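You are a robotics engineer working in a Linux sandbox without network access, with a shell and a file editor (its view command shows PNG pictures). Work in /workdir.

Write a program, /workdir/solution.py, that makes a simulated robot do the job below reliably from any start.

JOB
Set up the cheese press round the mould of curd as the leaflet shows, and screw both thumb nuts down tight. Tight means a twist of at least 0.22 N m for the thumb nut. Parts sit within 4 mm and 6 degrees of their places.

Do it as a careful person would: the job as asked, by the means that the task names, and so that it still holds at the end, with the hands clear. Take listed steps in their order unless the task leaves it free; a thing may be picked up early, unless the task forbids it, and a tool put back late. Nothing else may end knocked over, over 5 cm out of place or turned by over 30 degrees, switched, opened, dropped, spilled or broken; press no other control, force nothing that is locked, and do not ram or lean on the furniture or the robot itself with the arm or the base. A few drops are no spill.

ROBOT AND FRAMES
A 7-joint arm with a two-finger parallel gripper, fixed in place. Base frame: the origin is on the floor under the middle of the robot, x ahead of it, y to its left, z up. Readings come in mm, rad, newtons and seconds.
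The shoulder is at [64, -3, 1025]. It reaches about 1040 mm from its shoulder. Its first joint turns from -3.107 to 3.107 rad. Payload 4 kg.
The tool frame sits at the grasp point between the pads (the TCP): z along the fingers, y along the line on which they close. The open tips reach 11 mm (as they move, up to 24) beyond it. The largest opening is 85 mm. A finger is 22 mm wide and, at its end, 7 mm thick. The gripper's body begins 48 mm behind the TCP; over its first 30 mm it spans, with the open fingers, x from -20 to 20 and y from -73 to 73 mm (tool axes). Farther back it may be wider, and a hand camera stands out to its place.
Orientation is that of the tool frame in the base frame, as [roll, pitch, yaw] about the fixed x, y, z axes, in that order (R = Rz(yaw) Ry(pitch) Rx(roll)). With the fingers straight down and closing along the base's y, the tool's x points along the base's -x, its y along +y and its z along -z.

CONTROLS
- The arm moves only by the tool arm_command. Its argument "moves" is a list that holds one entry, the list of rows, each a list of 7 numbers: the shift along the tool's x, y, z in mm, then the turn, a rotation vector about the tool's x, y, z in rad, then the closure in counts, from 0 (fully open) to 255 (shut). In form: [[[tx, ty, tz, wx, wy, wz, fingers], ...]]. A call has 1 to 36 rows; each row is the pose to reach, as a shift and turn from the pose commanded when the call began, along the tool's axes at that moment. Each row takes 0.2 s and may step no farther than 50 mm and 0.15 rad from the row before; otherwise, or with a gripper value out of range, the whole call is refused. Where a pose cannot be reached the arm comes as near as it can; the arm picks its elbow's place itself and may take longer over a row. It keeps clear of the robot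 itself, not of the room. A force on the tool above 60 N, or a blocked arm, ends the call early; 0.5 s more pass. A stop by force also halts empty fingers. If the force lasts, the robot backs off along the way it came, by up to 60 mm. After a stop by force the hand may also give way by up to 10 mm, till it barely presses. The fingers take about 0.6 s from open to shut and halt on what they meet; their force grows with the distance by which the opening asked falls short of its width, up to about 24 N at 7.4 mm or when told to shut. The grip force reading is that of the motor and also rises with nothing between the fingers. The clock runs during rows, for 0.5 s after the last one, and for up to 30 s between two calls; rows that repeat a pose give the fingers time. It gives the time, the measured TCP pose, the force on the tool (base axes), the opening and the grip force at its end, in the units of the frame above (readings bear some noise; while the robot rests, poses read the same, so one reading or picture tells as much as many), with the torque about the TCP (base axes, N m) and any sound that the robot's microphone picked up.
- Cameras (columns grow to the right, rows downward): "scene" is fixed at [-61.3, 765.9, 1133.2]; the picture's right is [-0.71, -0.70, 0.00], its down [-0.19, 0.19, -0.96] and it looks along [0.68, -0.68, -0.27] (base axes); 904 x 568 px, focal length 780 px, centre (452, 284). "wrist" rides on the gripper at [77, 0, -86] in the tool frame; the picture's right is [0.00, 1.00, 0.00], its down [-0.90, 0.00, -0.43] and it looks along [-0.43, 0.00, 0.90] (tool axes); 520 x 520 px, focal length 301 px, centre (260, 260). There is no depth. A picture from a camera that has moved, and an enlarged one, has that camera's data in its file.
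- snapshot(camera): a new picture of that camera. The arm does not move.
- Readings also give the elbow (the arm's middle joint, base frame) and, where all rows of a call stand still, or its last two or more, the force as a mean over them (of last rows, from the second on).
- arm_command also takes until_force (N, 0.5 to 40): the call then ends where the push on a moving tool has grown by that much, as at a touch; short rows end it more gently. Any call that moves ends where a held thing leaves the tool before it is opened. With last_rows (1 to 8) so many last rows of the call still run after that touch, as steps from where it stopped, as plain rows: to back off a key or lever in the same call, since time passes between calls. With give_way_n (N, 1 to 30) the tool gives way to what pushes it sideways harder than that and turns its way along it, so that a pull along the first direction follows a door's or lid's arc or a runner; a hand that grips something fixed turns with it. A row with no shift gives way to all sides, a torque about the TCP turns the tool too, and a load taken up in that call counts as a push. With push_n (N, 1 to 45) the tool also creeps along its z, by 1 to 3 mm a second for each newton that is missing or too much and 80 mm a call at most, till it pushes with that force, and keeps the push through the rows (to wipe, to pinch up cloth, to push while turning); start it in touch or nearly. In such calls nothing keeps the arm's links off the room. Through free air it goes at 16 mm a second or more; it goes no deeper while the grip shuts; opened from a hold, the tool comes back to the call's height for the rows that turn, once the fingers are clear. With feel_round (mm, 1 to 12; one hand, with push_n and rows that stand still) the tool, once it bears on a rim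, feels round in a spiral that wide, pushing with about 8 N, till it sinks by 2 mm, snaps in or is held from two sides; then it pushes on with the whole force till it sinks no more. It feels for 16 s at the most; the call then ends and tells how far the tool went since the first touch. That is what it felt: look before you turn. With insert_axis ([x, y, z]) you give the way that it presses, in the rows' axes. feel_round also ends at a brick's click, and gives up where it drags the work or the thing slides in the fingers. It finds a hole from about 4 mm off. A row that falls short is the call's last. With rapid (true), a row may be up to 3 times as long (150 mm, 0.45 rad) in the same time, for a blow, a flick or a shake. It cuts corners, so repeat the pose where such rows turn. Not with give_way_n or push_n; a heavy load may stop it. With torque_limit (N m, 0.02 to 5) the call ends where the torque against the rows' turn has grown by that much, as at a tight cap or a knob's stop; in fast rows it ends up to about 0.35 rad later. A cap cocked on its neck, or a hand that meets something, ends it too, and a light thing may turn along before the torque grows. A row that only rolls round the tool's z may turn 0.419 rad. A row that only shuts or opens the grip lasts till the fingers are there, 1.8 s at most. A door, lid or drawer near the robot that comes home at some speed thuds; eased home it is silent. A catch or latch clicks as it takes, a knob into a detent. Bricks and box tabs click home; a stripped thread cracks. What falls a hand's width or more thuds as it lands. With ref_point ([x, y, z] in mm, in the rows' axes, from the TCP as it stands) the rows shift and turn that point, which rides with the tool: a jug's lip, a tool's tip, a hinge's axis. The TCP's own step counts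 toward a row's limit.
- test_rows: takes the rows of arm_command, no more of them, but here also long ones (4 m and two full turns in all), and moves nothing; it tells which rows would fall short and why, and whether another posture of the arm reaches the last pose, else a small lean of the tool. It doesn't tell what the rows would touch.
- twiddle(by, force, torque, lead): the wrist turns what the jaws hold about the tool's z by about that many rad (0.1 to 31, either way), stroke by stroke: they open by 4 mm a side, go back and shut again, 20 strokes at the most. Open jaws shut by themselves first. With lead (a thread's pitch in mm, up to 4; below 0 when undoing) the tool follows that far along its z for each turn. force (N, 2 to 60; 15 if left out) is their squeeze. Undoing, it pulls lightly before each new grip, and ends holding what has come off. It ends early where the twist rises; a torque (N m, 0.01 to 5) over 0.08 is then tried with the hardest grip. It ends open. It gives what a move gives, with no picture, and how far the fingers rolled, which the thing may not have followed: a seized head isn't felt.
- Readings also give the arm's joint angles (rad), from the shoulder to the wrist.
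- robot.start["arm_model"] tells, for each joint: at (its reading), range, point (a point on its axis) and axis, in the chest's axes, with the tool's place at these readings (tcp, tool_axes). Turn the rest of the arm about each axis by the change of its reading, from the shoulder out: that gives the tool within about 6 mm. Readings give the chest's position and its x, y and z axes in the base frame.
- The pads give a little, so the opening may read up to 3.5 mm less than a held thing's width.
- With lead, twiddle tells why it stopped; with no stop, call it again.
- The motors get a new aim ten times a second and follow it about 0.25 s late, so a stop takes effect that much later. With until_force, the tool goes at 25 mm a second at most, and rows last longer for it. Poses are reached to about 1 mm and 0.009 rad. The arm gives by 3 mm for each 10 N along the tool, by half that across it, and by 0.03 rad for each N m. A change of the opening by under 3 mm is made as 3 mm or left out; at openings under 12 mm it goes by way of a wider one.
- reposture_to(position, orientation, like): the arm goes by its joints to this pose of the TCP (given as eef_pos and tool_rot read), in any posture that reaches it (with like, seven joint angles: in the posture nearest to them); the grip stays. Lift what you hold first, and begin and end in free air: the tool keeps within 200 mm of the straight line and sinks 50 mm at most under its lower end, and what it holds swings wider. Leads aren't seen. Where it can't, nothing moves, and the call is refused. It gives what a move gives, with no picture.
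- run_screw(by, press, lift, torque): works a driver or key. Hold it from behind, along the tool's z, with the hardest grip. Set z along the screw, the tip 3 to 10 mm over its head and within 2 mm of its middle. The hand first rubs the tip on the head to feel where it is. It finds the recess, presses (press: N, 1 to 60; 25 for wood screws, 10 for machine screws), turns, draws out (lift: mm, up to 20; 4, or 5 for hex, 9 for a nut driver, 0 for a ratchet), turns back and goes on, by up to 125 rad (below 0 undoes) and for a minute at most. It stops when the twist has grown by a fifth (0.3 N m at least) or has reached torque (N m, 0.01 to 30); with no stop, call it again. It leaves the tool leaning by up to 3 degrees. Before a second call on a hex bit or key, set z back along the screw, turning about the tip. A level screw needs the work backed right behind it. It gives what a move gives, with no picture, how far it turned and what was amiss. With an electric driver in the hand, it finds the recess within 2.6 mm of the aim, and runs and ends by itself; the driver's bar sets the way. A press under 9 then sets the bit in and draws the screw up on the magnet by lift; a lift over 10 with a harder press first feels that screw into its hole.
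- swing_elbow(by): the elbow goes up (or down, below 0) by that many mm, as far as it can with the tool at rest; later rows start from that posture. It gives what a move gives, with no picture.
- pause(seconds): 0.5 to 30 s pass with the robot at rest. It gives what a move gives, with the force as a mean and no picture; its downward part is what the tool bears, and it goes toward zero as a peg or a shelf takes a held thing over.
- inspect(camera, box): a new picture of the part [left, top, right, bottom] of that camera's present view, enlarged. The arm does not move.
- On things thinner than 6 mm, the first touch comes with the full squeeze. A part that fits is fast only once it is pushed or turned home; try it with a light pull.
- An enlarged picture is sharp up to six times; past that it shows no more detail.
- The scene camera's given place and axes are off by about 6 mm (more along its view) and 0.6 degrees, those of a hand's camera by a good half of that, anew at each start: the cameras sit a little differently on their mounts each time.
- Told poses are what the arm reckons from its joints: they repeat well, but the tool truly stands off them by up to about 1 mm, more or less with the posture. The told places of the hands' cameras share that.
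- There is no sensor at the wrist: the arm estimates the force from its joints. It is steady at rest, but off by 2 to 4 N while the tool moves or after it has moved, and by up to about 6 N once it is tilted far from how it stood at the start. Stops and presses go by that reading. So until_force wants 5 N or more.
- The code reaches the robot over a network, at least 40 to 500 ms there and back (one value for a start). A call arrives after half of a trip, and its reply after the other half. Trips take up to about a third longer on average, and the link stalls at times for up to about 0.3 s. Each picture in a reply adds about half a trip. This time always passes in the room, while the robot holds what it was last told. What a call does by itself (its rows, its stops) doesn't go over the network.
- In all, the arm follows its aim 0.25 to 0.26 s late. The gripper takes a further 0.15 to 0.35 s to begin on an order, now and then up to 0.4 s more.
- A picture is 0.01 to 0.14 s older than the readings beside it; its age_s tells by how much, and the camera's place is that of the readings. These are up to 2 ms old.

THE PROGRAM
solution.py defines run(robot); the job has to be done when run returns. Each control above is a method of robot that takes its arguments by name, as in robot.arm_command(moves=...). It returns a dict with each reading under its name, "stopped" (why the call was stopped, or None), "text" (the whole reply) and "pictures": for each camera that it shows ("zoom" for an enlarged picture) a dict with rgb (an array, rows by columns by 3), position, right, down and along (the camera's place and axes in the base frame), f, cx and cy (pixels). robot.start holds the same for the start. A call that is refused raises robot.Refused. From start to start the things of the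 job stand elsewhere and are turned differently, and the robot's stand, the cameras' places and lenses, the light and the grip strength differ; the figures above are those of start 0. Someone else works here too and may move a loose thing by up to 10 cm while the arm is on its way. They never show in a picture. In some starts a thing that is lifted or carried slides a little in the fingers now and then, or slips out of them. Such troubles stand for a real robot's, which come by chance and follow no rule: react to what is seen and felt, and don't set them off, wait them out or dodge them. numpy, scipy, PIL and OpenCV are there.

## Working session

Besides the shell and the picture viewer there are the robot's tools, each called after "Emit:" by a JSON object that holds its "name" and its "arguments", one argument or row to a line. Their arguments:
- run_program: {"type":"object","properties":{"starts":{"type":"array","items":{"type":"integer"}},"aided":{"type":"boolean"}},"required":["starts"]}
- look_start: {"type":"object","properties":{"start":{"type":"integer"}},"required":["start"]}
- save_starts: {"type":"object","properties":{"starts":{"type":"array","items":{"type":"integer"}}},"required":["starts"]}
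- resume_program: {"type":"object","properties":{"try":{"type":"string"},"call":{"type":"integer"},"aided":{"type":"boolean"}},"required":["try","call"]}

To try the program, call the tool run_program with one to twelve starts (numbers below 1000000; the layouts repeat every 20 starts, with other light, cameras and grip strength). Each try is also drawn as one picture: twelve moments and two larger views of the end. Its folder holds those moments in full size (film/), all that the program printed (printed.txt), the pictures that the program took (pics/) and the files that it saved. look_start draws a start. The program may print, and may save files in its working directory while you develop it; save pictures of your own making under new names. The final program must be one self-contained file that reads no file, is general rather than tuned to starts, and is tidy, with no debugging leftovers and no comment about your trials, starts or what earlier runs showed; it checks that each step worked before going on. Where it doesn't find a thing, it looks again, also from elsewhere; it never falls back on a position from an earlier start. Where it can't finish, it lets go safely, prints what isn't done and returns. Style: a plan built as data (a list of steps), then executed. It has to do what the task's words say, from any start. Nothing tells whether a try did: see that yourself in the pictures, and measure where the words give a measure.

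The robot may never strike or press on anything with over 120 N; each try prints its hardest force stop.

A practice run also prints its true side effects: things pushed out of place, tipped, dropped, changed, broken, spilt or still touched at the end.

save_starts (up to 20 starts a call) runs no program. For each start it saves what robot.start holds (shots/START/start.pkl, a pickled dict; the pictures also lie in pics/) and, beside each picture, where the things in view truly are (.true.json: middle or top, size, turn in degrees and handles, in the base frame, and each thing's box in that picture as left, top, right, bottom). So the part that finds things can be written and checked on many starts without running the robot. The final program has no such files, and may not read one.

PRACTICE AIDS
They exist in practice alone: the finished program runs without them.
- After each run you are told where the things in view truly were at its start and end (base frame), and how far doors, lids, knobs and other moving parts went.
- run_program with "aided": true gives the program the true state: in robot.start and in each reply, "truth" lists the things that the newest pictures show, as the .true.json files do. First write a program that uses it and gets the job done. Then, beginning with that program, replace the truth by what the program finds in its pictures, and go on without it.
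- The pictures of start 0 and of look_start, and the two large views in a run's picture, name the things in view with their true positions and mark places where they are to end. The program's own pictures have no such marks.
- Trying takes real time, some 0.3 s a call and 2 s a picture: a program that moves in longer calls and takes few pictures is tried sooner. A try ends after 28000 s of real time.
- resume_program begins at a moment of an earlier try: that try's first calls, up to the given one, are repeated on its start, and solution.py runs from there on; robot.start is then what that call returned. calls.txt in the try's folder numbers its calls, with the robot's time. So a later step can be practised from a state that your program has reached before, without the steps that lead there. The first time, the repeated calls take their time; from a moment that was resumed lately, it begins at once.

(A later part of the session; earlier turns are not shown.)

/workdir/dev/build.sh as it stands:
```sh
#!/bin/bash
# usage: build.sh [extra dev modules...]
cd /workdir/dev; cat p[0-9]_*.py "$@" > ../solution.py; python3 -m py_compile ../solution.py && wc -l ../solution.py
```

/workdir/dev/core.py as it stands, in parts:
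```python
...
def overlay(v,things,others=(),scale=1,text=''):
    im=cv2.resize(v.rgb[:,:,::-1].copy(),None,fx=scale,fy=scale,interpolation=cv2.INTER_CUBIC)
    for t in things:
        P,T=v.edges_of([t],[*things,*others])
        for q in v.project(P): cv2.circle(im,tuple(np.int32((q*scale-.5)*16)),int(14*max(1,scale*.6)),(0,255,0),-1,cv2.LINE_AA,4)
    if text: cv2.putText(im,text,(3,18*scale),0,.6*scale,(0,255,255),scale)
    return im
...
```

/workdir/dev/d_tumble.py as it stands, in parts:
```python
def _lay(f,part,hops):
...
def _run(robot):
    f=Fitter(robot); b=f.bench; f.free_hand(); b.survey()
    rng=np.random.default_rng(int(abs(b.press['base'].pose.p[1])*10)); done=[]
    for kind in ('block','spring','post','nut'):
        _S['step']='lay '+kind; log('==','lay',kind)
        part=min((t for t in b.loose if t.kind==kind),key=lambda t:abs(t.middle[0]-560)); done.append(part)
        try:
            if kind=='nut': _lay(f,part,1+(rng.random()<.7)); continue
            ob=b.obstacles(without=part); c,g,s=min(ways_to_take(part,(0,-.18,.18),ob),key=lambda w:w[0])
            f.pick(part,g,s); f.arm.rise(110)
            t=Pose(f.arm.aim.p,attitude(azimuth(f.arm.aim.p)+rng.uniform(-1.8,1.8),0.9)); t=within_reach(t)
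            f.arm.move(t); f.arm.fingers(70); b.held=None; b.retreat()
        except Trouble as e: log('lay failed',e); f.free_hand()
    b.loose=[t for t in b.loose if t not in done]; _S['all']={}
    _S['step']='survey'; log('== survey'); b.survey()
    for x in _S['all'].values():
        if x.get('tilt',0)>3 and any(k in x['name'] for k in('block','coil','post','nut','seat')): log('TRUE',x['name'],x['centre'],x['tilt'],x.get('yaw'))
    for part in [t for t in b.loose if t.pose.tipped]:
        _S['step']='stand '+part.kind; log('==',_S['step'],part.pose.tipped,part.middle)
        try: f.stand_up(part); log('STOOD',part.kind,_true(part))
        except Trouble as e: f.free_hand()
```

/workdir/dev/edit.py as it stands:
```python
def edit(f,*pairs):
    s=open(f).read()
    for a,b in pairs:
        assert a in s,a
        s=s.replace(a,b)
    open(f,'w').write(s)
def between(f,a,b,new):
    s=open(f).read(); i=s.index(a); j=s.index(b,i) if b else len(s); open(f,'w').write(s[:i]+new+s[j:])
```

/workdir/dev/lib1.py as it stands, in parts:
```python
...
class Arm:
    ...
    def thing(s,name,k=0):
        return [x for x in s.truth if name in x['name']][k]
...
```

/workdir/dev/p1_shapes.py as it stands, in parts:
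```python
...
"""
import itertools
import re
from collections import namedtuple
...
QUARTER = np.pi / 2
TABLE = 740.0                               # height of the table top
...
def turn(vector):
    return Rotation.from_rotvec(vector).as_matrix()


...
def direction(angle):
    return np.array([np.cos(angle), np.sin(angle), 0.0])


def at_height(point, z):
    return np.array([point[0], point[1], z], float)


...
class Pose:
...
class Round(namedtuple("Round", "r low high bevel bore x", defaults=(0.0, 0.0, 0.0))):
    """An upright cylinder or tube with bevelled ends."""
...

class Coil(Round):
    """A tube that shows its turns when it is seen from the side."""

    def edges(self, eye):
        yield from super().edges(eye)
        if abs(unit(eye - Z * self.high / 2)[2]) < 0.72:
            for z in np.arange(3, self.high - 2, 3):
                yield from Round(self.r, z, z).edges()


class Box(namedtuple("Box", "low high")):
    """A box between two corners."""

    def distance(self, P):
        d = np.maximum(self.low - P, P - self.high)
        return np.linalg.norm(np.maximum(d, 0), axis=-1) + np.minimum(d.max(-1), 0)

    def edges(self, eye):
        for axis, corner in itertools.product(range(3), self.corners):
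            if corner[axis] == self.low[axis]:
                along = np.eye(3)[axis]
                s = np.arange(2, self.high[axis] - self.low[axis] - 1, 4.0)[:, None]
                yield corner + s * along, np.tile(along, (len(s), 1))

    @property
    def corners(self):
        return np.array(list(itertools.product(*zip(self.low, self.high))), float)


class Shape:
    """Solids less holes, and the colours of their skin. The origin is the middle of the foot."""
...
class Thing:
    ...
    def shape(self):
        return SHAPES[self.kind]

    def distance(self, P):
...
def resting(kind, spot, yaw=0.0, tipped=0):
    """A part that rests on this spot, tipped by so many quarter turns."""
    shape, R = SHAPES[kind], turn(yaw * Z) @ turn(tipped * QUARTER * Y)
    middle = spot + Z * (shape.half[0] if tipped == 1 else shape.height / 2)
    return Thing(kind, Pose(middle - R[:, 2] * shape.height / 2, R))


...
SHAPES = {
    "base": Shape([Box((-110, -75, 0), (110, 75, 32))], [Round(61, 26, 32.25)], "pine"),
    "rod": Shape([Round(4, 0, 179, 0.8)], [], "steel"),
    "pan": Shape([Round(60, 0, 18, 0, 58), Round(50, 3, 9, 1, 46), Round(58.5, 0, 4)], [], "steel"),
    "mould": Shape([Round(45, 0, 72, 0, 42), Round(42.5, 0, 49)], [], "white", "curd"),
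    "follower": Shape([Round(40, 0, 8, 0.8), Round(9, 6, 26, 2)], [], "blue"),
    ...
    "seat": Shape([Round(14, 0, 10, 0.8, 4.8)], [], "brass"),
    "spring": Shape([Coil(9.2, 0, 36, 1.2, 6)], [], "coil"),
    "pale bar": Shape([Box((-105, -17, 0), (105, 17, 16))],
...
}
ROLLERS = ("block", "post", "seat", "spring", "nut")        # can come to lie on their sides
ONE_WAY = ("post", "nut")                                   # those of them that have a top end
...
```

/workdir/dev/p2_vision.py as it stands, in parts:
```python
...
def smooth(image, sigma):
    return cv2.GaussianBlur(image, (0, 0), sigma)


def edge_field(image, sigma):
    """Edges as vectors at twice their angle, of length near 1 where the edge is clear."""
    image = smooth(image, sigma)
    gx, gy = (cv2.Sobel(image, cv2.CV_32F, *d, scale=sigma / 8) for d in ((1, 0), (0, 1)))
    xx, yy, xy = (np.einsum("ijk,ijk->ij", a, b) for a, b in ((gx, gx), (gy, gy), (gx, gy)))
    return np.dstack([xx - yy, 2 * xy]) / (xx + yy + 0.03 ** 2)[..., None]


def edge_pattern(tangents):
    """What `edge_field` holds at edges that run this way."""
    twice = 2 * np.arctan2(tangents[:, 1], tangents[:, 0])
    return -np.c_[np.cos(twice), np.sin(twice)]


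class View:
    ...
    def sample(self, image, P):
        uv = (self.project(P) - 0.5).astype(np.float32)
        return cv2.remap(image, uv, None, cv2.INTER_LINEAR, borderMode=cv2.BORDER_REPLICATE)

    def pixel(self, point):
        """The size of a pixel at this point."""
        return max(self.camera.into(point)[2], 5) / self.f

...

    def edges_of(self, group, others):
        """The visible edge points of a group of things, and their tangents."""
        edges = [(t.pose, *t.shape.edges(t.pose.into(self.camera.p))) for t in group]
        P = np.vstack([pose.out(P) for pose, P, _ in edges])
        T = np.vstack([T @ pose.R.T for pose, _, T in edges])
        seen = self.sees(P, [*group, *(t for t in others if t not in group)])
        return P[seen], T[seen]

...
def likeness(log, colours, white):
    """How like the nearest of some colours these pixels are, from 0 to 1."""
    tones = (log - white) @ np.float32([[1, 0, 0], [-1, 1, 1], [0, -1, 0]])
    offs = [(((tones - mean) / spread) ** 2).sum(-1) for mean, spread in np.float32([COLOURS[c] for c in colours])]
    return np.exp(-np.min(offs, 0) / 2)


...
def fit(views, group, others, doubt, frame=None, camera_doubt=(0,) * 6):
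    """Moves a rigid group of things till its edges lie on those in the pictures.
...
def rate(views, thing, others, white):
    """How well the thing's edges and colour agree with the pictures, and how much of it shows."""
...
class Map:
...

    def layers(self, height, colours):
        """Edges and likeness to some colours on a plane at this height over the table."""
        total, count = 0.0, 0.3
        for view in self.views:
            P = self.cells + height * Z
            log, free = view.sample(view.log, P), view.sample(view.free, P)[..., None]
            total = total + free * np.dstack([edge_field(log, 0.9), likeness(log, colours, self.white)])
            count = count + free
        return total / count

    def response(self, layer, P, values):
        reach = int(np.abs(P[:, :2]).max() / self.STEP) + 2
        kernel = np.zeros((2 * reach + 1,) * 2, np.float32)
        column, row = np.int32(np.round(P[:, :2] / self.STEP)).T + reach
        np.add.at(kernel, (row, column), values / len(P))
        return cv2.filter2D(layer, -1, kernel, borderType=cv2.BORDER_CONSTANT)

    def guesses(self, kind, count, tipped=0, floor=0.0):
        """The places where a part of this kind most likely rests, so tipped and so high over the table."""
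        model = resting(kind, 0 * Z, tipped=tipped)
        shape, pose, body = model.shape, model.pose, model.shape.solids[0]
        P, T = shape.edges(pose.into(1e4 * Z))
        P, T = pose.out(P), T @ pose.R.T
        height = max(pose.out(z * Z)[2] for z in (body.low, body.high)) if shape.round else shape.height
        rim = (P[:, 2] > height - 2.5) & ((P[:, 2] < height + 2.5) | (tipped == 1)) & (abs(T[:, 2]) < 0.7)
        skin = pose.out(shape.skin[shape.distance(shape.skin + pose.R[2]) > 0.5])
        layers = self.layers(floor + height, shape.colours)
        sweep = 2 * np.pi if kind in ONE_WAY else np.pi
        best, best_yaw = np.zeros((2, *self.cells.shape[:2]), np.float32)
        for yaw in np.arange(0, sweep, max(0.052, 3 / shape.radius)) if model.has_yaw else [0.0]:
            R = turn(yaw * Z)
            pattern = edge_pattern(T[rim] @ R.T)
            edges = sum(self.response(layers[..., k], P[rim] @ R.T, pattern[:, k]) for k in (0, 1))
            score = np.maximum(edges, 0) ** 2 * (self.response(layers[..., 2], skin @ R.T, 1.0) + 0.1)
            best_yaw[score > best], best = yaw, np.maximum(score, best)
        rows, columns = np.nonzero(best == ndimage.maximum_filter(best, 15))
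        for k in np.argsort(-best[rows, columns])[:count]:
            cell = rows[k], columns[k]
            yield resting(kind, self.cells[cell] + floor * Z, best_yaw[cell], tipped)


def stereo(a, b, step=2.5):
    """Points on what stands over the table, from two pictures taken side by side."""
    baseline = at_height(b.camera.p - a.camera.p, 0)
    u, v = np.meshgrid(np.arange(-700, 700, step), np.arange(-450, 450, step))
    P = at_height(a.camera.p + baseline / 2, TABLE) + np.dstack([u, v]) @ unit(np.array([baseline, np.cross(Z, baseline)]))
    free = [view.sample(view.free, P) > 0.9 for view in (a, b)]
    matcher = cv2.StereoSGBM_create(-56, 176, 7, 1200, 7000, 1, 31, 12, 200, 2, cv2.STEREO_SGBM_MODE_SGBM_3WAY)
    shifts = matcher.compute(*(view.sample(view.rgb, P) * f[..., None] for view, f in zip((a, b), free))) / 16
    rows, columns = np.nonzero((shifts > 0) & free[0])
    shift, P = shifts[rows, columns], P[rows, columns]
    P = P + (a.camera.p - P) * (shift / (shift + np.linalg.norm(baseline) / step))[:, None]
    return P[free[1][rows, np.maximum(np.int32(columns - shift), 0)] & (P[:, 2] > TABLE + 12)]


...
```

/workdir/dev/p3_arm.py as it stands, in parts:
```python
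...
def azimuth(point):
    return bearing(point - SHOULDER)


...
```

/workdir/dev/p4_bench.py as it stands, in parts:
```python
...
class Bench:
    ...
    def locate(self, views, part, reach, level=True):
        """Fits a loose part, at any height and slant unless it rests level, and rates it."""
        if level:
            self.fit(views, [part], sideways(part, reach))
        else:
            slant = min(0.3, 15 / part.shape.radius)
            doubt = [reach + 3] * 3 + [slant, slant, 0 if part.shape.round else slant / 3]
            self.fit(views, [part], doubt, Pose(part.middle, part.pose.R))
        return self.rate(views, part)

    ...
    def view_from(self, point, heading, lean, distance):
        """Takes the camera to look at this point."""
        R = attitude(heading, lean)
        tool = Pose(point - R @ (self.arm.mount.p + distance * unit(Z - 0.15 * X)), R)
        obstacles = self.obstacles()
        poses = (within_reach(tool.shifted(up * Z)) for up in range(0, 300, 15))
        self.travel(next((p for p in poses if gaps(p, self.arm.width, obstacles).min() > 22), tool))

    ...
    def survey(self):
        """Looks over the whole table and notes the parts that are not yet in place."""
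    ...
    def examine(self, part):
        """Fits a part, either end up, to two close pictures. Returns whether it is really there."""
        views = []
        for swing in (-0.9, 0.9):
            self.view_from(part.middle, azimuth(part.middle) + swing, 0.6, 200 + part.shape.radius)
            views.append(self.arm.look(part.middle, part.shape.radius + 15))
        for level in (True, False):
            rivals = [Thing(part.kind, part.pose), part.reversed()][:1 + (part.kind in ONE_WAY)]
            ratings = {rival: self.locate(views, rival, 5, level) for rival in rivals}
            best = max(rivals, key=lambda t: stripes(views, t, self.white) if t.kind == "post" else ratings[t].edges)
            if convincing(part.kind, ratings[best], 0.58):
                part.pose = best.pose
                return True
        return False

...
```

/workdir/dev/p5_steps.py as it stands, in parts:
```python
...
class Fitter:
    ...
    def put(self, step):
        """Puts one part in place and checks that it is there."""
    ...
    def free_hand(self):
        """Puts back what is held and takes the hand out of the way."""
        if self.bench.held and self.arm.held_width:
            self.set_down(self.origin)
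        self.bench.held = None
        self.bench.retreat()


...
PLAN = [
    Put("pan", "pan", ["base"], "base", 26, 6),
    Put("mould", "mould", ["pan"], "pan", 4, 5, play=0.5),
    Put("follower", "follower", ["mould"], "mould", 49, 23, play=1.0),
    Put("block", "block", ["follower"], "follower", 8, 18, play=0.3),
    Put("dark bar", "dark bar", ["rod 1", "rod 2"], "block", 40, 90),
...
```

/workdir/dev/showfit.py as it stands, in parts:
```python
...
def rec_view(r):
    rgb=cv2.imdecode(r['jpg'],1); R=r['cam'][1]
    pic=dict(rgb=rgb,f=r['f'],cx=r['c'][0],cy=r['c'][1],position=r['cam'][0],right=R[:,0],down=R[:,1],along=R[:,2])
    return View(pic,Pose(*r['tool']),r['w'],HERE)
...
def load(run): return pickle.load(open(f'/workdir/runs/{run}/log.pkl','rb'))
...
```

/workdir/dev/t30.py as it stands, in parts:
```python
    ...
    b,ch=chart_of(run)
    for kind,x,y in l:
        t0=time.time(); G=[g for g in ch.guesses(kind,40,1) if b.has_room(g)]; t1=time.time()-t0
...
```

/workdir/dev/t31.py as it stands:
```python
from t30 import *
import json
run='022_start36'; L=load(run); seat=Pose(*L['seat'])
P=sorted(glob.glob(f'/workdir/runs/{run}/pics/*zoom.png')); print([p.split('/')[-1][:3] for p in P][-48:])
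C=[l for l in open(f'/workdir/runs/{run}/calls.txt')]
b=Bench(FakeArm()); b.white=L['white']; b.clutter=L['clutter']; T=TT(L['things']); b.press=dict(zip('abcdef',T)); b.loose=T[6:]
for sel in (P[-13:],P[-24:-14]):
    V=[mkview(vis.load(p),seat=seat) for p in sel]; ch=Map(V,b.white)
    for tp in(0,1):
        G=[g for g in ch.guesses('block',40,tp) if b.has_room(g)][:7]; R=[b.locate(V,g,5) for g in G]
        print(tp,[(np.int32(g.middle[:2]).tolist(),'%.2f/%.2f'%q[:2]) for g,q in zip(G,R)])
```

View /workdir/v/f.png

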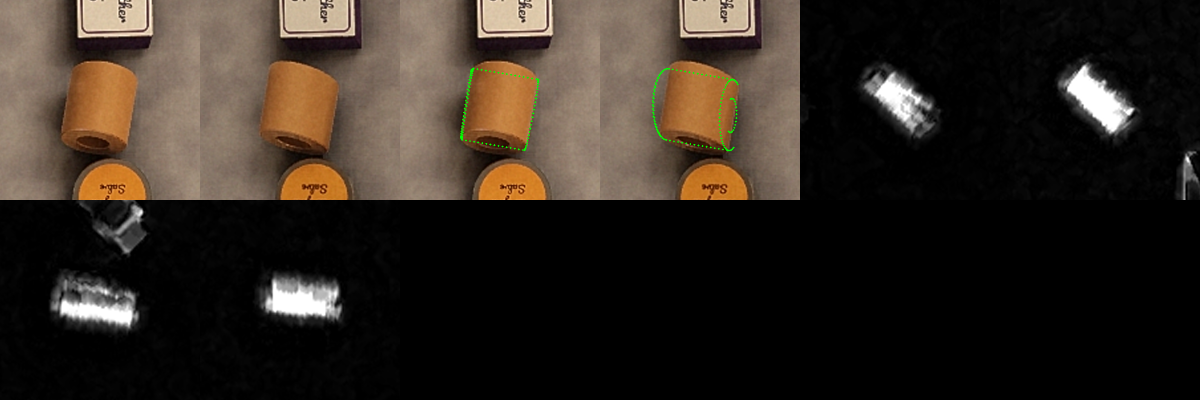

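```bash
cd /workdir/dev && python3 - <<'E'
from edit import *
between('p1_shapes.py','class Coil(','class Box(','')
edit('p1_shapes.py',('Shape([Coil(','Shape([Round('),('import itertools\n','import copy\nimport itertools\n'))
edit('p2_vision.py',('''    def edges_of(self, group''','''    def suited_to(self, thing, white):
        """The view itself, or for a lying spring one in which its turns merge into one body on a dark ground."""
        if (thing.kind, thing.pose.tipped) != ("spring", 1):
            return self
        size = int(6 / self.pixel(thing.middle)) | 1
        grey, disc = self.log.mean(2), cv2.getStructuringElement(cv2.MORPH_ELLIPSE, (size, size))
        ridges = cv2.morphologyEx(grey, cv2.MORPH_CLOSE, disc) - cv2.morphologyEx(grey, cv2.MORPH_OPEN, disc)
        light = white.mean() - 3 + 10 * np.clip(ridges - 0.12, 0, 0.28)
        view = copy.copy(self)
        view.log, view.fields = self.log + np.float32(light - grey)[..., None], {}
        return view

    def edges_of(self, group'''))
between('p2_vision.py','    def layers(self','    def response','''    def layers(self, model, height):
        """Edges, and likeness to the model's colours, on a plane at this height over the table."""
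        total, count = 0.0, 0.3
        for view in self.views:
            P = self.cells + height * Z
            view = view.suited_to(Thing(model.kind, Pose(at_height(view.camera.p, TABLE), model.pose.R)), self.white)
            log, free = view.sample(view.log, P), view.sample(view.free, P)[..., None]
            total = total + free * np.dstack([edge_field(log, 0.9), likeness(log, model.shape.colours, self.white)])
            count = count + free
        return total / count

''')
between('p2_vision.py','        layers = self.layers(floor','def stereo','''        layers = self.layers(model, floor + height)
        yaws = np.arange(0, np.pi * (1 + (kind in ONE_WAY)), max(0.052, 3 / shape.radius)) if model.has_yaw else [0.0]
        peaks = []
        for sector in np.array_split(yaws, 1 + (tipped == 1)):      # a lying part's outline is ambiguous
            best, best_yaw = np.zeros((2, *self.cells.shape[:2]), np.float32)
            for yaw in sector:
                R = turn(yaw * Z)
                pattern = edge_pattern(T[rim] @ R.T)
                edges = sum(self.response(layers[..., k], P[rim] @ R.T, pattern[:, k]) for k in (0, 1))
                score = np.maximum(edges, 0) ** 2 * (self.response(layers[..., 2], skin @ R.T, 1.0) + 0.1)
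                best_yaw[score > best], best = yaw, np.maximum(score, best)
            top = (best > 1e-4) & (best == ndimage.maximum_filter(best, 15))
            peaks += zip(best[top], self.cells[top], best_yaw[top])
        for _, spot, yaw in sorted(peaks, key=lambda peak: -peak[0])[:count]:
            yield resting(kind, spot + floor * Z, yaw, tipped)


''')
edit('p4_bench.py',('''        if level:
            self.fit(views, [part], sideways''','''        views = [view.suited_to(part, self.white) for view in views]
        if level:
            self.fit(views, [part], sideways'''))
E
python3 t30.py; python3 t31.py | tail -4
```

```text
023_start0 post rank 0 d 4 0.65/0.62 others ['0.65/0.62', '0.65/0.59', '0.63/0.66', '0.28/0.57', '0.27/0.59', '0.30/0.57', '0.24/0.58'] 3.8s
023_start0 spring rank 0 d 4 0.39/0.42 others ['0.38/0.42', '0.18/0.16', '0.38/0.11', '0.48/0.06', '0.27/0.08', '0.31/0.13', '0.15/0.15'] 1.2s
023_start2 post rank 0 d 0 0.69/0.56 others ['0.69/0.56', '0.72/0.56', '0.56/0.56', '0.47/0.62', '0.34/0.26', '0.34/0.25', '0.36/0.25'] 3.7s
023_start2 spring rank 0 d 1 0.47/0.42 others ['0.46/0.42', '0.27/0.33', '0.35/0.38', '0.27/0.35', '0.24/0.29', '0.29/0.33', '0.29/0.26'] 1.3s
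023_start5 spring rank 0 d 2 0.28/0.50 others ['0.30/0.51', '0.32/0.47', '0.29/0.15', '0.32/0.13', '0.28/0.18', '0.14/0.19', '0.35/0.12'] 1.2s
023_start5 nut rank 3 d 2 0.56/0.57 others ['0.39/0.83', '0.39/0.46', '0.14/0.49', '0.56/0.57', '0.22/0.45', '0.24/0.50', '0.11/0.68'] 1.8s
023_start8 post rank 0 d 2 0.59/0.59 others ['0.59/0.59', '0.54/0.57', '0.32/0.41', '0.26/0.39', '0.32/0.38', '0.28/0.40', '0.27/0.39'] 3.8s
023_start8 spring rank 1 d 1 0.38/0.46 others ['0.39/0.44', '0.39/0.45', '0.43/0.12', '0.16/0.10', '0.52/0.05', '0.20/0.09', '0.29/0.02'] 1.3s
023_start8 nut rank 0 d 3 0.67/0.60 others ['0.67/0.60', '0.67/0.60', '0.26/0.56', '0.39/0.44', '0.26/0.43', '0.56/0.67', '0.48/0.34'] 1.8s
0 [([831, -189], '0.28/0.64'), ([773, -194], '0.45/0.13'), ([777, 119], '0.16/0.25'), ([328, 584], '0.25/0.00'), ([327, 309], '0.08/0.14'), ([778, 187], '0.19/0.19'), ([775, 90], '0.17/0.07')]
1 [([831, -188], '0.38/0.57'), ([831, -188], '0.70/0.57'), ([774, -197], '0.34/0.16'), ([779, -196], '0.41/0.20'), ([781, 123], '0.29/0.22'), ([314, 463], '0.42/0.28'), ([790, -193], '0.22/0.18')]
0 [([831, -189], '0.27/0.64'), ([779, -195], '0.49/0.28'), ([786, 316], '0.18/0.09'), ([779, 122], '0.10/0.22'), ([503, -346], '0.29/0.00'), ([853, 468], '0.25/0.02'), ([886, -188], '0.30/0.00')]
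1 [([833, -189], '0.43/0.55'), ([831, -186], '0.65/0.57'), ([778, -193], '0.27/0.16'), ([778, -189], '0.37/0.17'), ([793, -190], '0.23/0.16'), ([783, 156], '0.22/0.19')]
```

View /workdir/v/f.png

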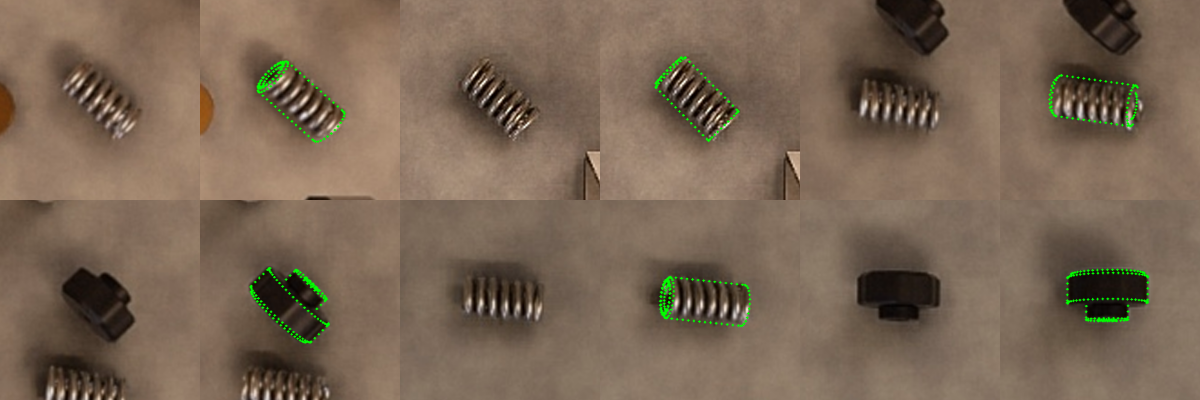

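```bash
cd /workdir/dev && python3 - <<'E'
from edit import *
edit('p1_shapes.py',('''        return SHAPES[self.kind]
''','''        return LYING_SPRING if self.kind == "spring" and self.pose.tipped == 1 else SHAPES[self.kind]
'''),('''ROLLERS = ''','''LYING_SPRING = Shape([Round(9.2, 0, 36)], [], "coil")
ROLLERS = '''))
edit('p2_vision.py',('''if (thing.kind, thing.pose.tipped) != ("spring", 1):''','''if thing.shape is not LYING_SPRING:'''))
E
for v in "0.12, 0, 0.28:10" "0.1, 0, 0.15:18" "0.15, 0, 0.15:18" "0.2, 0, 0.1:27"; do sed -i -E "s/- 3 \+ [0-9]+ \* np.clip\(ridges - .*\)/- 3 + ${v#*:} * np.clip(ridges - ${v%:*})/" p2_vision.py; echo $v; sed 's/for kind,x,y in l:/for kind,x,y in [q for q in l if q[0]=="spring"]:/' t30.py > t33.py; python3 t33.py | cut -c5-; done
```

```text
0.12, 0, 0.28:10
start0 spring rank 0 d 4 0.46/0.39 others ['0.44/0.39', '0.27/0.23', '0.22/0.14', '0.19/0.25', '0.21/0.22', '0.16/0.22', '0.20/0.21'] 1.4s
start2 spring rank 0 d 2 0.43/0.36 others ['0.42/0.36', '0.36/0.29', '0.36/0.36', '0.29/0.25', '0.37/0.24', '0.38/0.34', '0.41/0.30'] 1.3s
start5 spring rank 0 d 2 0.40/0.47 others ['0.39/0.47', '0.33/0.46', '0.19/0.19', '0.00/0.16', '0.26/0.11', '0.16/0.19', '0.24/0.17'] 1.3s
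start8 spring rank 1 d 1 0.47/0.41 others ['0.47/0.42', '0.47/0.41', '0.20/0.19', '0.16/0.17', '0.28/0.22', '0.36/0.13', '0.20/0.19'] 1.3s
0.1, 0, 0.15:18
start0 spring rank 0 d 3 0.48/0.51 others ['0.48/0.51', '0.25/0.33', '0.23/0.20', '0.23/0.30', '0.24/0.30', '0.19/0.32', '0.31/0.25'] 1.4s
start2 spring rank 0 d 2 0.45/0.51 others ['0.46/0.51', '0.40/0.37', '0.22/0.44', '0.22/0.45', '0.34/0.37', '0.39/0.38', '0.31/0.27'] 1.3s
start5 spring rank 0 d 2 0.42/0.57 others ['0.42/0.57', '0.35/0.55', '0.13/0.27', '0.31/0.17', '0.32/0.17', '0.15/0.23', '0.27/0.18'] 1.3s
start8 spring rank 1 d 1 0.48/0.50 others ['0.47/0.50', '0.48/0.50', '0.27/0.25', '0.37/0.18', '0.26/0.32', '0.00/0.22', '0.49/0.08'] 1.3s
0.15, 0, 0.15:18
start0 spring rank 0 d 4 0.42/0.42 others ['0.43/0.42', '0.24/0.25', '0.25/0.22', '0.20/0.27', '0.23/0.15', '0.15/0.25', '0.29/0.20'] 1.4s
start2 spring rank 0 d 2 0.37/0.39 others ['0.39/0.39', '0.36/0.29', '0.35/0.36', '0.30/0.26', '0.38/0.33', '0.36/0.37', '0.39/0.38'] 1.3s
start5 spring rank 0 d 2 0.36/0.50 others ['0.36/0.50', '0.31/0.49', '0.24/0.13', '0.00/0.19', '0.20/0.21', '0.33/0.22', '0.12/0.18'] 1.3s
start8 spring rank 0 d 3 0.42/0.46 others ['0.42/0.46', '0.45/0.45', '0.16/0.20', '0.24/0.23', '0.21/0.23', '0.22/0.22', '0.29/0.09'] 1.3s
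0.2, 0, 0.1:27
start0 spring rank 0 d 4 0.42/0.38 others ['0.40/0.41', '0.19/0.22', '0.21/0.24', '0.25/0.13', '0.25/0.13', '0.09/0.23', '0.42/0.05'] 1.3s
start2 spring rank 0 d 2 0.37/0.37 others ['0.35/0.38', '0.36/0.29', '0.37/0.34', '0.29/0.25', '0.37/0.24', '0.37/0.35', '0.41/0.30'] 1.3s
start5 spring rank 0 d 2 0.34/0.47 others ['0.34/0.48', '0.31/0.46', '0.22/0.13', '0.32/0.19', '0.23/0.13', '0.11/0.19', '0.26/0.16'] 1.3s
start8 spring rank 0 d 3 0.42/0.42 others ['0.41/0.42', '0.42/0.42', '0.17/0.20', '0.18/0.19', '0.14/0.17', '0.21/0.20', '0.13/0.19'] 1.3s
```

```bash
cd /workdir/dev && python3 - <<'E'
from edit import *
edit('p2_vision.py',('view.log, view.fields = self.log + np.float32(light - grey)[..., None], {}','view.log, view.fields = smooth(self.log + np.float32(light - grey)[..., None], size / 6), {}'))
E
for v in "0.1, 0, 0.15:18" "0.06, 0, 0.12:24" "0.04, 0, 0.2:15"; do sed -i -E "s/- 3 \+ [0-9]+ \* np.clip\(ridges - .*\)/- 3 + ${v#*:} * np.clip(ridges - ${v%:*})/" p2_vision.py; echo $v; python3 t33.py | cut -c5-; done
```

```text
0.1, 0, 0.15:18
start0 spring rank 0 d 3 0.52/0.53 others ['0.52/0.53', '0.26/0.35', '0.14/0.36', '0.26/0.31', '0.20/0.21', '0.13/0.33', '0.31/0.10'] 1.6s
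start2 spring rank 0 d 2 0.51/0.52 others ['0.50/0.52', '0.42/0.44', '0.45/0.42', '0.38/0.52', '0.35/0.43', '0.36/0.48', '0.27/0.46'] 1.4s
start5 spring rank 0 d 2 0.49/0.60 others ['0.49/0.61', '0.42/0.60', '0.11/0.27', '0.32/0.18', '0.22/0.28', '0.11/0.26', '0.27/0.16'] 1.4s
start8 spring rank 1 d 1 0.52/0.54 others ['0.52/0.54', '0.52/0.54', '0.25/0.24', '0.13/0.30', '0.02/0.29', '0.23/0.33', '0.21/0.33'] 1.4s
0.06, 0, 0.12:24
start0 spring rank 0 d 2 0.53/0.65 others ['0.53/0.65', '0.16/0.42', '0.20/0.35', '0.32/0.42', '0.27/0.33', '0.26/0.50', '0.20/0.31'] 1.3s
start2 spring rank 0 d 2 0.52/0.60 others ['0.52/0.61', '0.30/0.61', '0.30/0.61', '0.39/0.47', '0.17/0.62', '0.41/0.45', '0.28/0.65'] 1.2s
start5 spring rank 0 d 2 0.51/0.70 others ['0.51/0.70', '0.45/0.70', '0.22/0.38', '0.35/0.33', '0.13/0.37', '0.17/0.38', '0.23/0.29'] 1.2s
start8 spring rank 0 d 1 0.54/0.64 others ['0.54/0.64', '0.54/0.64', '0.36/0.39', '0.08/0.39', '0.30/0.38', '0.11/0.40', '0.36/0.58'] 1.3s
0.04, 0, 0.2:15
start0 spring rank 0 d 3 0.54/0.62 others ['0.54/0.62', '0.25/0.44', '0.20/0.32', '0.26/0.41', '0.19/0.43', '0.19/0.46', '0.27/0.29'] 1.3s
start2 spring rank 0 d 2 0.53/0.58 others ['0.53/0.58', '0.32/0.59', '0.43/0.45', '0.36/0.47', '0.43/0.44', '0.30/0.62', '0.37/0.30'] 1.3s
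start5 spring rank 0 d 2 0.52/0.68 others ['0.52/0.68', '0.46/0.69', '0.24/0.29', '0.15/0.36', '0.10/0.35', '0.34/0.30', '0.21/0.37'] 1.2s
start8 spring rank 0 d 1 0.56/0.62 others ['0.56/0.62', '0.56/0.62', '0.32/0.35', '0.20/0.38', '0.05/0.38', '0.29/0.37', '0.33/0.52'] 1.3s
```

```bash
cd /workdir/dev && sed -i -E "s/- 3 \+ [0-9]+ \* np.clip\(ridges - .*\)/- 3 + 18 * np.clip(ridges - 0.05, 0, 0.16)/" p2_vision.py && python3 - <<'E'
from edit import *
edit('p4_bench.py',('''        for swing in (-0.9, 0.9):
            self.view_from(part.middle, azimuth(part.middle) + swing, 0.6, 200 + part.shape.radius)
''','''        for aside in (-85, 85):
            point = part.middle + aside * direction(azimuth(part.middle) + QUARTER)
            self.view_from(point, azimuth(point), 0.3, 190 + part.shape.radius)
'''))
E
cat > t34.py <<'E'
from t30 import *
L=load('023_start5'); r=[r for r in L['fits'] if r['call']<=81][-1]; v=rec_view(r); O=TT(r['others'])+TT(r['after'])
for t in O:
    q=rate([v],t,O,L['white'])
    if q.seen>0.1: print(t.kind,t.middle,q)
im=overlay(v,O); im[v.free<.5]=im[v.free<.5]//2+np.uint8([60,0,0]); cv2.imwrite('/workdir/v/f.png',im)
E
python3 t34.py
```

```text
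base [645.39 267.25 756.  ] Rating(edges=np.float64(0.7698303056397027), colour=np.float64(0.5597778208115521), seen=np.float64(0.10661764705882353))
follower [ 709.79 -136.3   753.  ] Rating(edges=np.float64(0.7081409451325555), colour=np.float64(0.6095842002094656), seen=np.float64(0.23703703703703705))
dark bar [439.93 222.97 749.  ] Rating(edges=np.float64(0.8293979622286864), colour=np.float64(0.24328953879220144), seen=np.float64(0.2687074829931973))
pale bar [510.52 248.49 748.  ] Rating(edges=np.float64(0.8030728286089299), colour=np.float64(0.4731681625564377), seen=np.float64(0.26666666666666666))
nut [636.01  41.67 750.  ] Rating(edges=np.float64(0.8051522593055996), colour=np.float64(0.5722370591274527), seen=np.float64(0.583916083916084))
nut [525.3  -16.55 750.  ] Rating(edges=np.float64(0.07563728692742983), colour=np.float64(0.2308739351939006), seen=np.float64(0.5629370629370629))
seat [423.34  56.92 745.  ] Rating(edges=np.float64(0.5189704789851788), colour=np.float64(0.3759599782652774), seen=np.float64(0.2317596566523605))
seat [697.08  77.54 745.  ] Rating(edges=np.float64(0.8066938571198576), colour=np.float64(0.5429341242863581), seen=np.float64(0.5364806866952789))
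post [581.6    9.99 782.5 ] Rating(edges=np.float64(0.7024949489693095), colour=np.float64(0.6425522252133018), seen=np.float64(0.5345454545454545))
```

View /workdir/v/f.png

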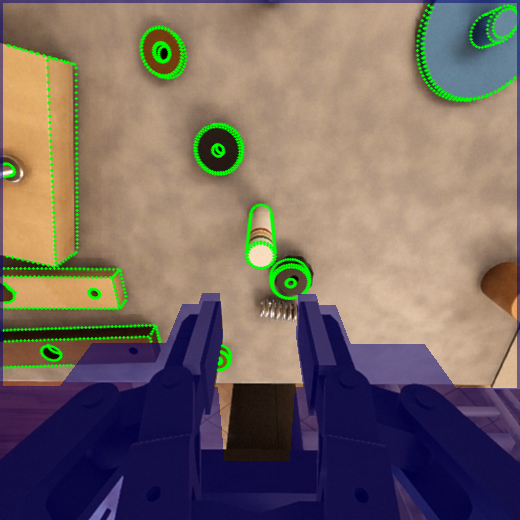

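```bash
cd /workdir/dev && python3 - <<'E'
from edit import *
edit('d_tumble.py',("            if kind=='nut': _lay(f,part,1+(rng.random()<.7)); continue\n","            if kind in('nut','block'): _lay(f,part,1+(kind=='nut' and rng.random()<.7)); continue\n"),
("    rng=np","    try: f.put(PLAN[0])\n    except Trouble: f.free_hand(); b.survey()\n    rng=np"),
("for kind in ('block','spring','post','nut'):","for kind in ('block','nut','spring','post'):"))
E
./build.sh d_log.py d_tumble.py
```

```text
1468 ../solution.py
```

Emit:
{"name": "run_program", "arguments": {
  "starts": [4,5,7,8,11],
  "aided": true
}}

```text
start 4: the program ran to its end; ended at 573 s after 314 calls; force stops 0; side effects: press spring1 on the floor; picture: runs/024_start4/film.png
truly, at the start (base frame, mm): cheese press base middle [687.0, 240.0, 848.0], turned -81.0 degrees; gauge post middle [582.0, -74.0, 782.0], turned -125.0 degrees; whey pan middle [717.0, 492.0, 749.0], turned -111.0 degrees; cheese mould middle [530.0, 491.0, 776.0], turned 33.0 degrees; follower disc middle [741.0, 34.0, 753.0], turned -146.0 degrees; pusher block middle [499.0, -127.0, 760.0], turned 31.0 degrees; dark press bar middle [488.0, 278.0, 749.0], turned -96.0 degrees; pale top bar middle [554.0, 242.0, 748.0], turned -91.0 degrees; brass spring seat middle [607.0, 6.0, 745.0], turned -84.0 degrees; coil spring middle [745.0, -100.0, 758.0], turned 73.0 degrees; brass spring seat middle [604.0, -180.0, 745.0], turned -117.0 degrees; coil spring middle [518.0, 112.0, 758.0], turned 91.0 degrees; thumb nut middle [502.0, -55.0, 750.0], turned -112.0 degrees; thumb nut middle [543.0, 29.0, 750.0], turned 94.0 degrees
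truly, at the end (base frame, mm): cheese press base middle [687.0, 240.0, 848.0], turned -81.0 degrees; gauge post middle [552.0, -18.0, 783.0], turned 11.0 degrees; whey pan middle [687.0, 240.0, 775.0], turned 171.0 degrees; cheese mould middle [530.0, 491.0, 776.0], turned 33.0 degrees; follower disc middle [741.0, 34.0, 753.0], turned -146.0 degrees; pusher block middle [500.0, -130.0, 760.0], turned 37.0 degrees; dark press bar middle [488.0, 278.0, 749.0], turned -96.0 degrees; pale top bar middle [554.0, 242.0, 748.0], turned -91.0 degrees; brass spring seat middle [607.0, 6.0, 745.0], turned -84.0 degrees; coil spring middle [745.0, -100.0, 758.0], turned 73.0 degrees; brass spring seat middle [604.0, -180.0, 745.0], turned -117.0 degrees; coil spring middle [723.0, -616.0, 9.0], turned 140.0 degrees; thumb nut middle [502.0, -55.0, 750.0], turned -112.0 degrees; thumb nut middle [538.0, 28.0, 757.0], turned 180.0 degrees
truly, parts that move: green mailer right lid wing turns from 90 (shut) to 0 (open) degrees: 0 at the start, 0 to 0 on the way, 0 at the end; green mailer tuck flap turns from 90 (shut) to 0 (open) degrees: -0 at the start, -0 to -0 on the way, -0 at the end

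start 5: the program ran to its end; ended at 581 s after 283 calls; force stops 0; side effects: none; picture: runs/024_start5/film.png
truly, at the start (base frame, mm): cheese press base middle [647.0, 268.0, 848.0], turned -104.0 degrees; gauge post middle [584.0, 10.0, 782.0], turned -119.0 degrees; whey pan middle [691.0, 490.0, 749.0], turned -100.0 degrees; cheese mould middle [506.0, 500.0, 776.0], turned 148.0 degrees; follower disc middle [712.0, -136.0, 753.0], turned 172.0 degrees; pusher block middle [539.0, -162.0, 760.0], turned -108.0 degrees; dark press bar middle [441.0, 224.0, 749.0], turned 93.0 degrees; pale top bar middle [512.0, 250.0, 748.0], turned -90.0 degrees; brass spring seat middle [425.0, 57.0, 745.0], turned 88.0 degrees; coil spring middle [737.0, 4.0, 758.0], turned 18.0 degrees; brass spring seat middle [699.0, 78.0, 745.0], turned -135.0 degrees; coil spring middle [489.0, 62.0, 758.0], turned 170.0 degrees; thumb nut middle [527.0, -16.0, 750.0], turned -36.0 degrees; thumb nut middle [638.0, 42.0, 750.0], turned 69.0 degrees
truly, at the end (base frame, mm): cheese press base middle [647.0, 268.0, 848.0], turned -104.0 degrees; gauge post middle [593.0, -40.0, 749.0], turned 10.0 degrees; whey pan middle [647.0, 269.0, 775.0], turned -156.0 degrees; cheese mould middle [506.0, 500.0, 776.0], turned 148.0 degrees; follower disc middle [712.0, -136.0, 753.0], turned 172.0 degrees; pusher block middle [526.0, -151.0, 760.0], turned -30.0 degrees; dark press bar middle [441.0, 224.0, 749.0], turned 93.0 degrees; pale top bar middle [512.0, 250.0, 748.0], turned -90.0 degrees; brass spring seat middle [425.0, 57.0, 745.0], turned 88.0 degrees; coil spring middle [737.0, 4.0, 758.0], turned 18.0 degrees; brass spring seat middle [699.0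, 78.0, 745.0], turned -135.0 degrees; coil spring middle [487.0, 20.0, 758.0], turned -148.0 degrees; thumb nut middle [531.0, -11.0, 750.0], turned 1.0 degrees; thumb nut middle [638.0, 42.0, 750.0], turned 69.0 degrees; salve tin middle [830.0, -145.0, 749.0], turned 90.0 degrees; leaflet middle [887.0, 257.0, 873.0], turned -88.0 degrees
truly, parts that move: green mailer tuck flap turns from 90 (shut) to 0 (open) degrees: -0 at the start, -0 to -0 on the way, -0 at the end; green mailer right lid wing turns from 90 (shut) to 0 (open) degrees: 0 at the start, 0 to 0 on the way, 0 at the end

start 7: the program ran to its end; ended at 716 s after 312 calls; force stops 0; side effects: none; picture: runs/024_start7/film.png
truly, at the start (base frame, mm): cheese press base middle [663.0, 281.0, 848.0], turned -93.0 degrees; gauge post middle [696.0, 54.0, 782.0], turned -63.0 degrees; whey pan middle [703.0, 514.0, 749.0], turned -25.0 degrees; cheese mould middle [482.0, 443.0, 776.0], turned -7.0 degrees; follower disc middle [738.0, -34.0, 753.0], turned -64.0 degrees; pusher block middle [526.0, -67.0, 760.0], turned -126.0 degrees; dark press bar middle [419.0, 222.0, 749.0], turned -92.0 degrees; pale top bar middle [507.0, 189.0, 748.0], turned -92.0 degrees; brass spring seat middle [645.0, -144.0, 745.0], turned -66.0 degrees; coil spring middle [633.0, 20.0, 758.0], turned 9.0 degrees; brass spring seat middle [776.0, 159.0, 745.0], turned -7.0 degrees; coil spring middle [698.0, 121.0, 758.0], turned 48.0 degrees; thumb nut middle [581.0, 107.0, 750.0], turned 60.0 degrees; thumb nut middle [448.0, 27.0, 750.0], turned 140.0 degrees
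truly, at the end (base frame, mm): cheese press base middle [663.0, 281.0, 848.0], turned -93.0 degrees; gauge post middle [698.0, -108.0, 783.0], turned 12.0 degrees; whey pan middle [663.0, 281.0, 775.0], turned -14.0 degrees; cheese mould middle [482.0, 443.0, 776.0], turned -7.0 degrees; follower disc middle [738.0, -34.0, 753.0], turned -64.0 degrees; pusher block middle [526.0, -69.0, 760.0], turned -115.0 degrees; dark press bar middle [419.0, 222.0, 749.0], turned -92.0 degrees; pale top bar middle [507.0, 189.0, 748.0], turned -92.0 degrees; brass spring seat middle [645.0, -144.0, 745.0], turned -66.0 degrees; coil spring middle [600.0, -50.0, 758.0], turned -148.0 degrees; brass spring seat middle [776.0, 159.0, 745.0], turned -7.0 degrees; coil spring middle [699.0, 127.0, 758.0], turned 49.0 degrees; thumb nut middle [582.0, 110.0, 750.0], turned 156.0 degrees; thumb nut middle [448.0, 27.0, 750.0], turned 140.0 degrees; salve tin middle [830.0, -145.0, 749.0], turned 90.0 degrees; green mailer right lid wing middle [704.0, -343.0, 741.0], turned to 0.0 degrees (shut 90.0, open 0.0)
truly, parts that move: green mailer tuck flap turns from 90 (shut) to 0 (open) degrees: -0 at the start, -0 to -0 on the way, -0 at the end; green mailer right lid wing turns from 90 (shut) to 0 (open) degrees: 0 at the start, 0 to 0 on the way, 0 at the end

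start 8: the program ran to its end; ended at 643 s after 349 calls; force stops 0; side effects: none; picture: runs/024_start8/film.png
truly, at the start (base frame, mm): cheese press base middle [631.0, 236.0, 848.0], turned -95.0 degrees; gauge post middle [588.0, -45.0, 782.0], turned -78.0 degrees; whey pan middle [696.0, 484.0, 749.0], turned -99.0 degrees; cheese mould middle [538.0, 460.0, 776.0], turned 153.0 degrees; follower disc middle [713.0, -28.0, 753.0], turned -137.0 degrees; pusher block middle [689.0, -142.0, 760.0], turned -5.0 degrees; dark press bar middle [434.0, 315.0, 749.0], turned -90.0 degrees; pale top bar middle [503.0, 249.0, 748.0], turned -88.0 degrees; brass spring seat middle [852.0, 39.0, 745.0], turned -19.0 degrees; coil spring middle [687.0, 386.0, 758.0], turned 55.0 degrees; brass spring seat middle [562.0, 26.0, 745.0], turned -75.0 degrees; coil spring middle [436.0, -15.0, 758.0], turned 117.0 degrees; thumb nut middle [442.0, 136.0, 750.0], turned -162.0 degrees; thumb nut middle [513.0, -63.0, 750.0], turned -43.0 degrees
truly, at the end (base frame, mm): cheese press base middle [631.0, 236.0, 848.0], turned -95.0 degrees; gauge post middle [610.0, -205.0, 783.0], turned -133.0 degrees; whey pan middle [630.0, 237.0, 775.0], turned -90.0 degrees; cheese mould middle [538.0, 460.0, 776.0], turned 153.0 degrees; follower disc middle [713.0, -28.0, 753.0], turned -137.0 degrees; pusher block middle [692.0, -145.0, 760.0], turned -16.0 degrees; dark press bar middle [434.0, 315.0, 749.0], turned -90.0 degrees; pale top bar middle [503.0, 249.0, 748.0], turned -88.0 degrees; brass spring seat middle [852.0, 39.0, 745.0], turned -19.0 degrees; coil spring middle [687.0, 386.0, 758.0], turned 55.0 degrees; brass spring seat middle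 [562.0, 26.0, 745.0], turned -75.0 degrees; coil spring middle [478.0, 6.0, 749.0], turned -6.0 degrees; thumb nut middle [442.0, 136.0, 750.0], turned -162.0 degrees; thumb nut middle [514.0, -63.0, 758.0], turned 0.0 degrees; salve tin middle [830.0, -145.0, 749.0], turned 90.0 degrees; green mailer right lid wing middle [704.0, -343.0, 741.0], turned to 0.0 degrees (shut 90.0, open 0.0)
truly, parts that move: green mailer tuck flap turns from 90 (shut) to 0 (open) degrees: -0 at the start, -0 to -0 on the way, -0 at the end; green mailer right lid wing turns from 90 (shut) to 0 (open) degrees: 0 at the start, 0 to 0 on the way, 0 at the end; green mailer right inner wall turns from 90 (shut) to 0 (open) degrees: 0 at the start, 0 to 0 on the way, 0 at the end

start 11: the program ran to its end; ended at 565 s after 293 calls; force stops 0; side effects: none; picture: runs/024_start11/film.png
truly, at the start (base frame, mm): cheese press base middle [642.0, 148.0, 848.0], turned -103.0 degrees; gauge post middle [578.0, -166.0, 782.0], turned -116.0 degrees; whey pan middle [775.0, 396.0, 749.0], turned -163.0 degrees; cheese mould middle [499.0, 400.0, 776.0], turned -150.0 degrees; follower disc middle [697.0, -55.0, 753.0], turned 171.0 degrees; pusher block middle [696.0, -155.0, 760.0], turned -160.0 degrees; dark press bar middle [432.0, 138.0, 749.0], turned 88.0 degrees; pale top bar middle [494.0, 154.0, 748.0], turned -94.0 degrees; brass spring seat middle [619.0, -30.0, 745.0], turned 79.0 degrees; coil spring middle [456.0, -20.0, 758.0], turned -103.0 degrees; brass spring seat middle [490.0, -160.0, 745.0], turned 162.0 degrees; coil spring middle [612.0, -110.0, 758.0], turned 45.0 degrees; thumb nut middle [522.0, -66.0, 750.0], turned 134.0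 degrees; thumb nut middle [685.0, -258.0, 750.0], turned 108.0 degrees
truly, at the end (base frame, mm): cheese press base middle [642.0, 148.0, 848.0], turned -103.0 degrees; gauge post middle [522.0, -296.0, 783.0], turned 129.0 degrees; whey pan middle [642.0, 147.0, 775.0], turned -173.0 degrees; cheese mould middle [499.0, 400.0, 776.0], turned -150.0 degrees; follower disc middle [697.0, -55.0, 753.0], turned 171.0 degrees; pusher block middle [691.0, -155.0, 759.0], turned 0.0 degrees; dark press bar middle [432.0, 138.0, 749.0], turned 88.0 degrees; pale top bar middle [494.0, 154.0, 748.0], turned -94.0 degrees; brass spring seat middle [619.0, -30.0, 745.0], turned 79.0 degrees; coil spring middle [456.0, -20.0, 758.0], turned -103.0 degrees; brass spring seat middle [490.0, -160.0, 745.0], turned 162.0 degrees; coil spring middle [533.0, -155.0, 749.0], turned 114.0 degrees; thumb nut middle [523.0, -65.0, 750.0], turned 133.0 degrees; thumb nut middle [685.0, -258.0, 750.0], turned 108.0 degrees
truly, parts that move: green mailer right lid wing turns from 90 (shut) to 0 (open) degrees: 0 at the start, 0 to 0 on the way, 0 at the end
```

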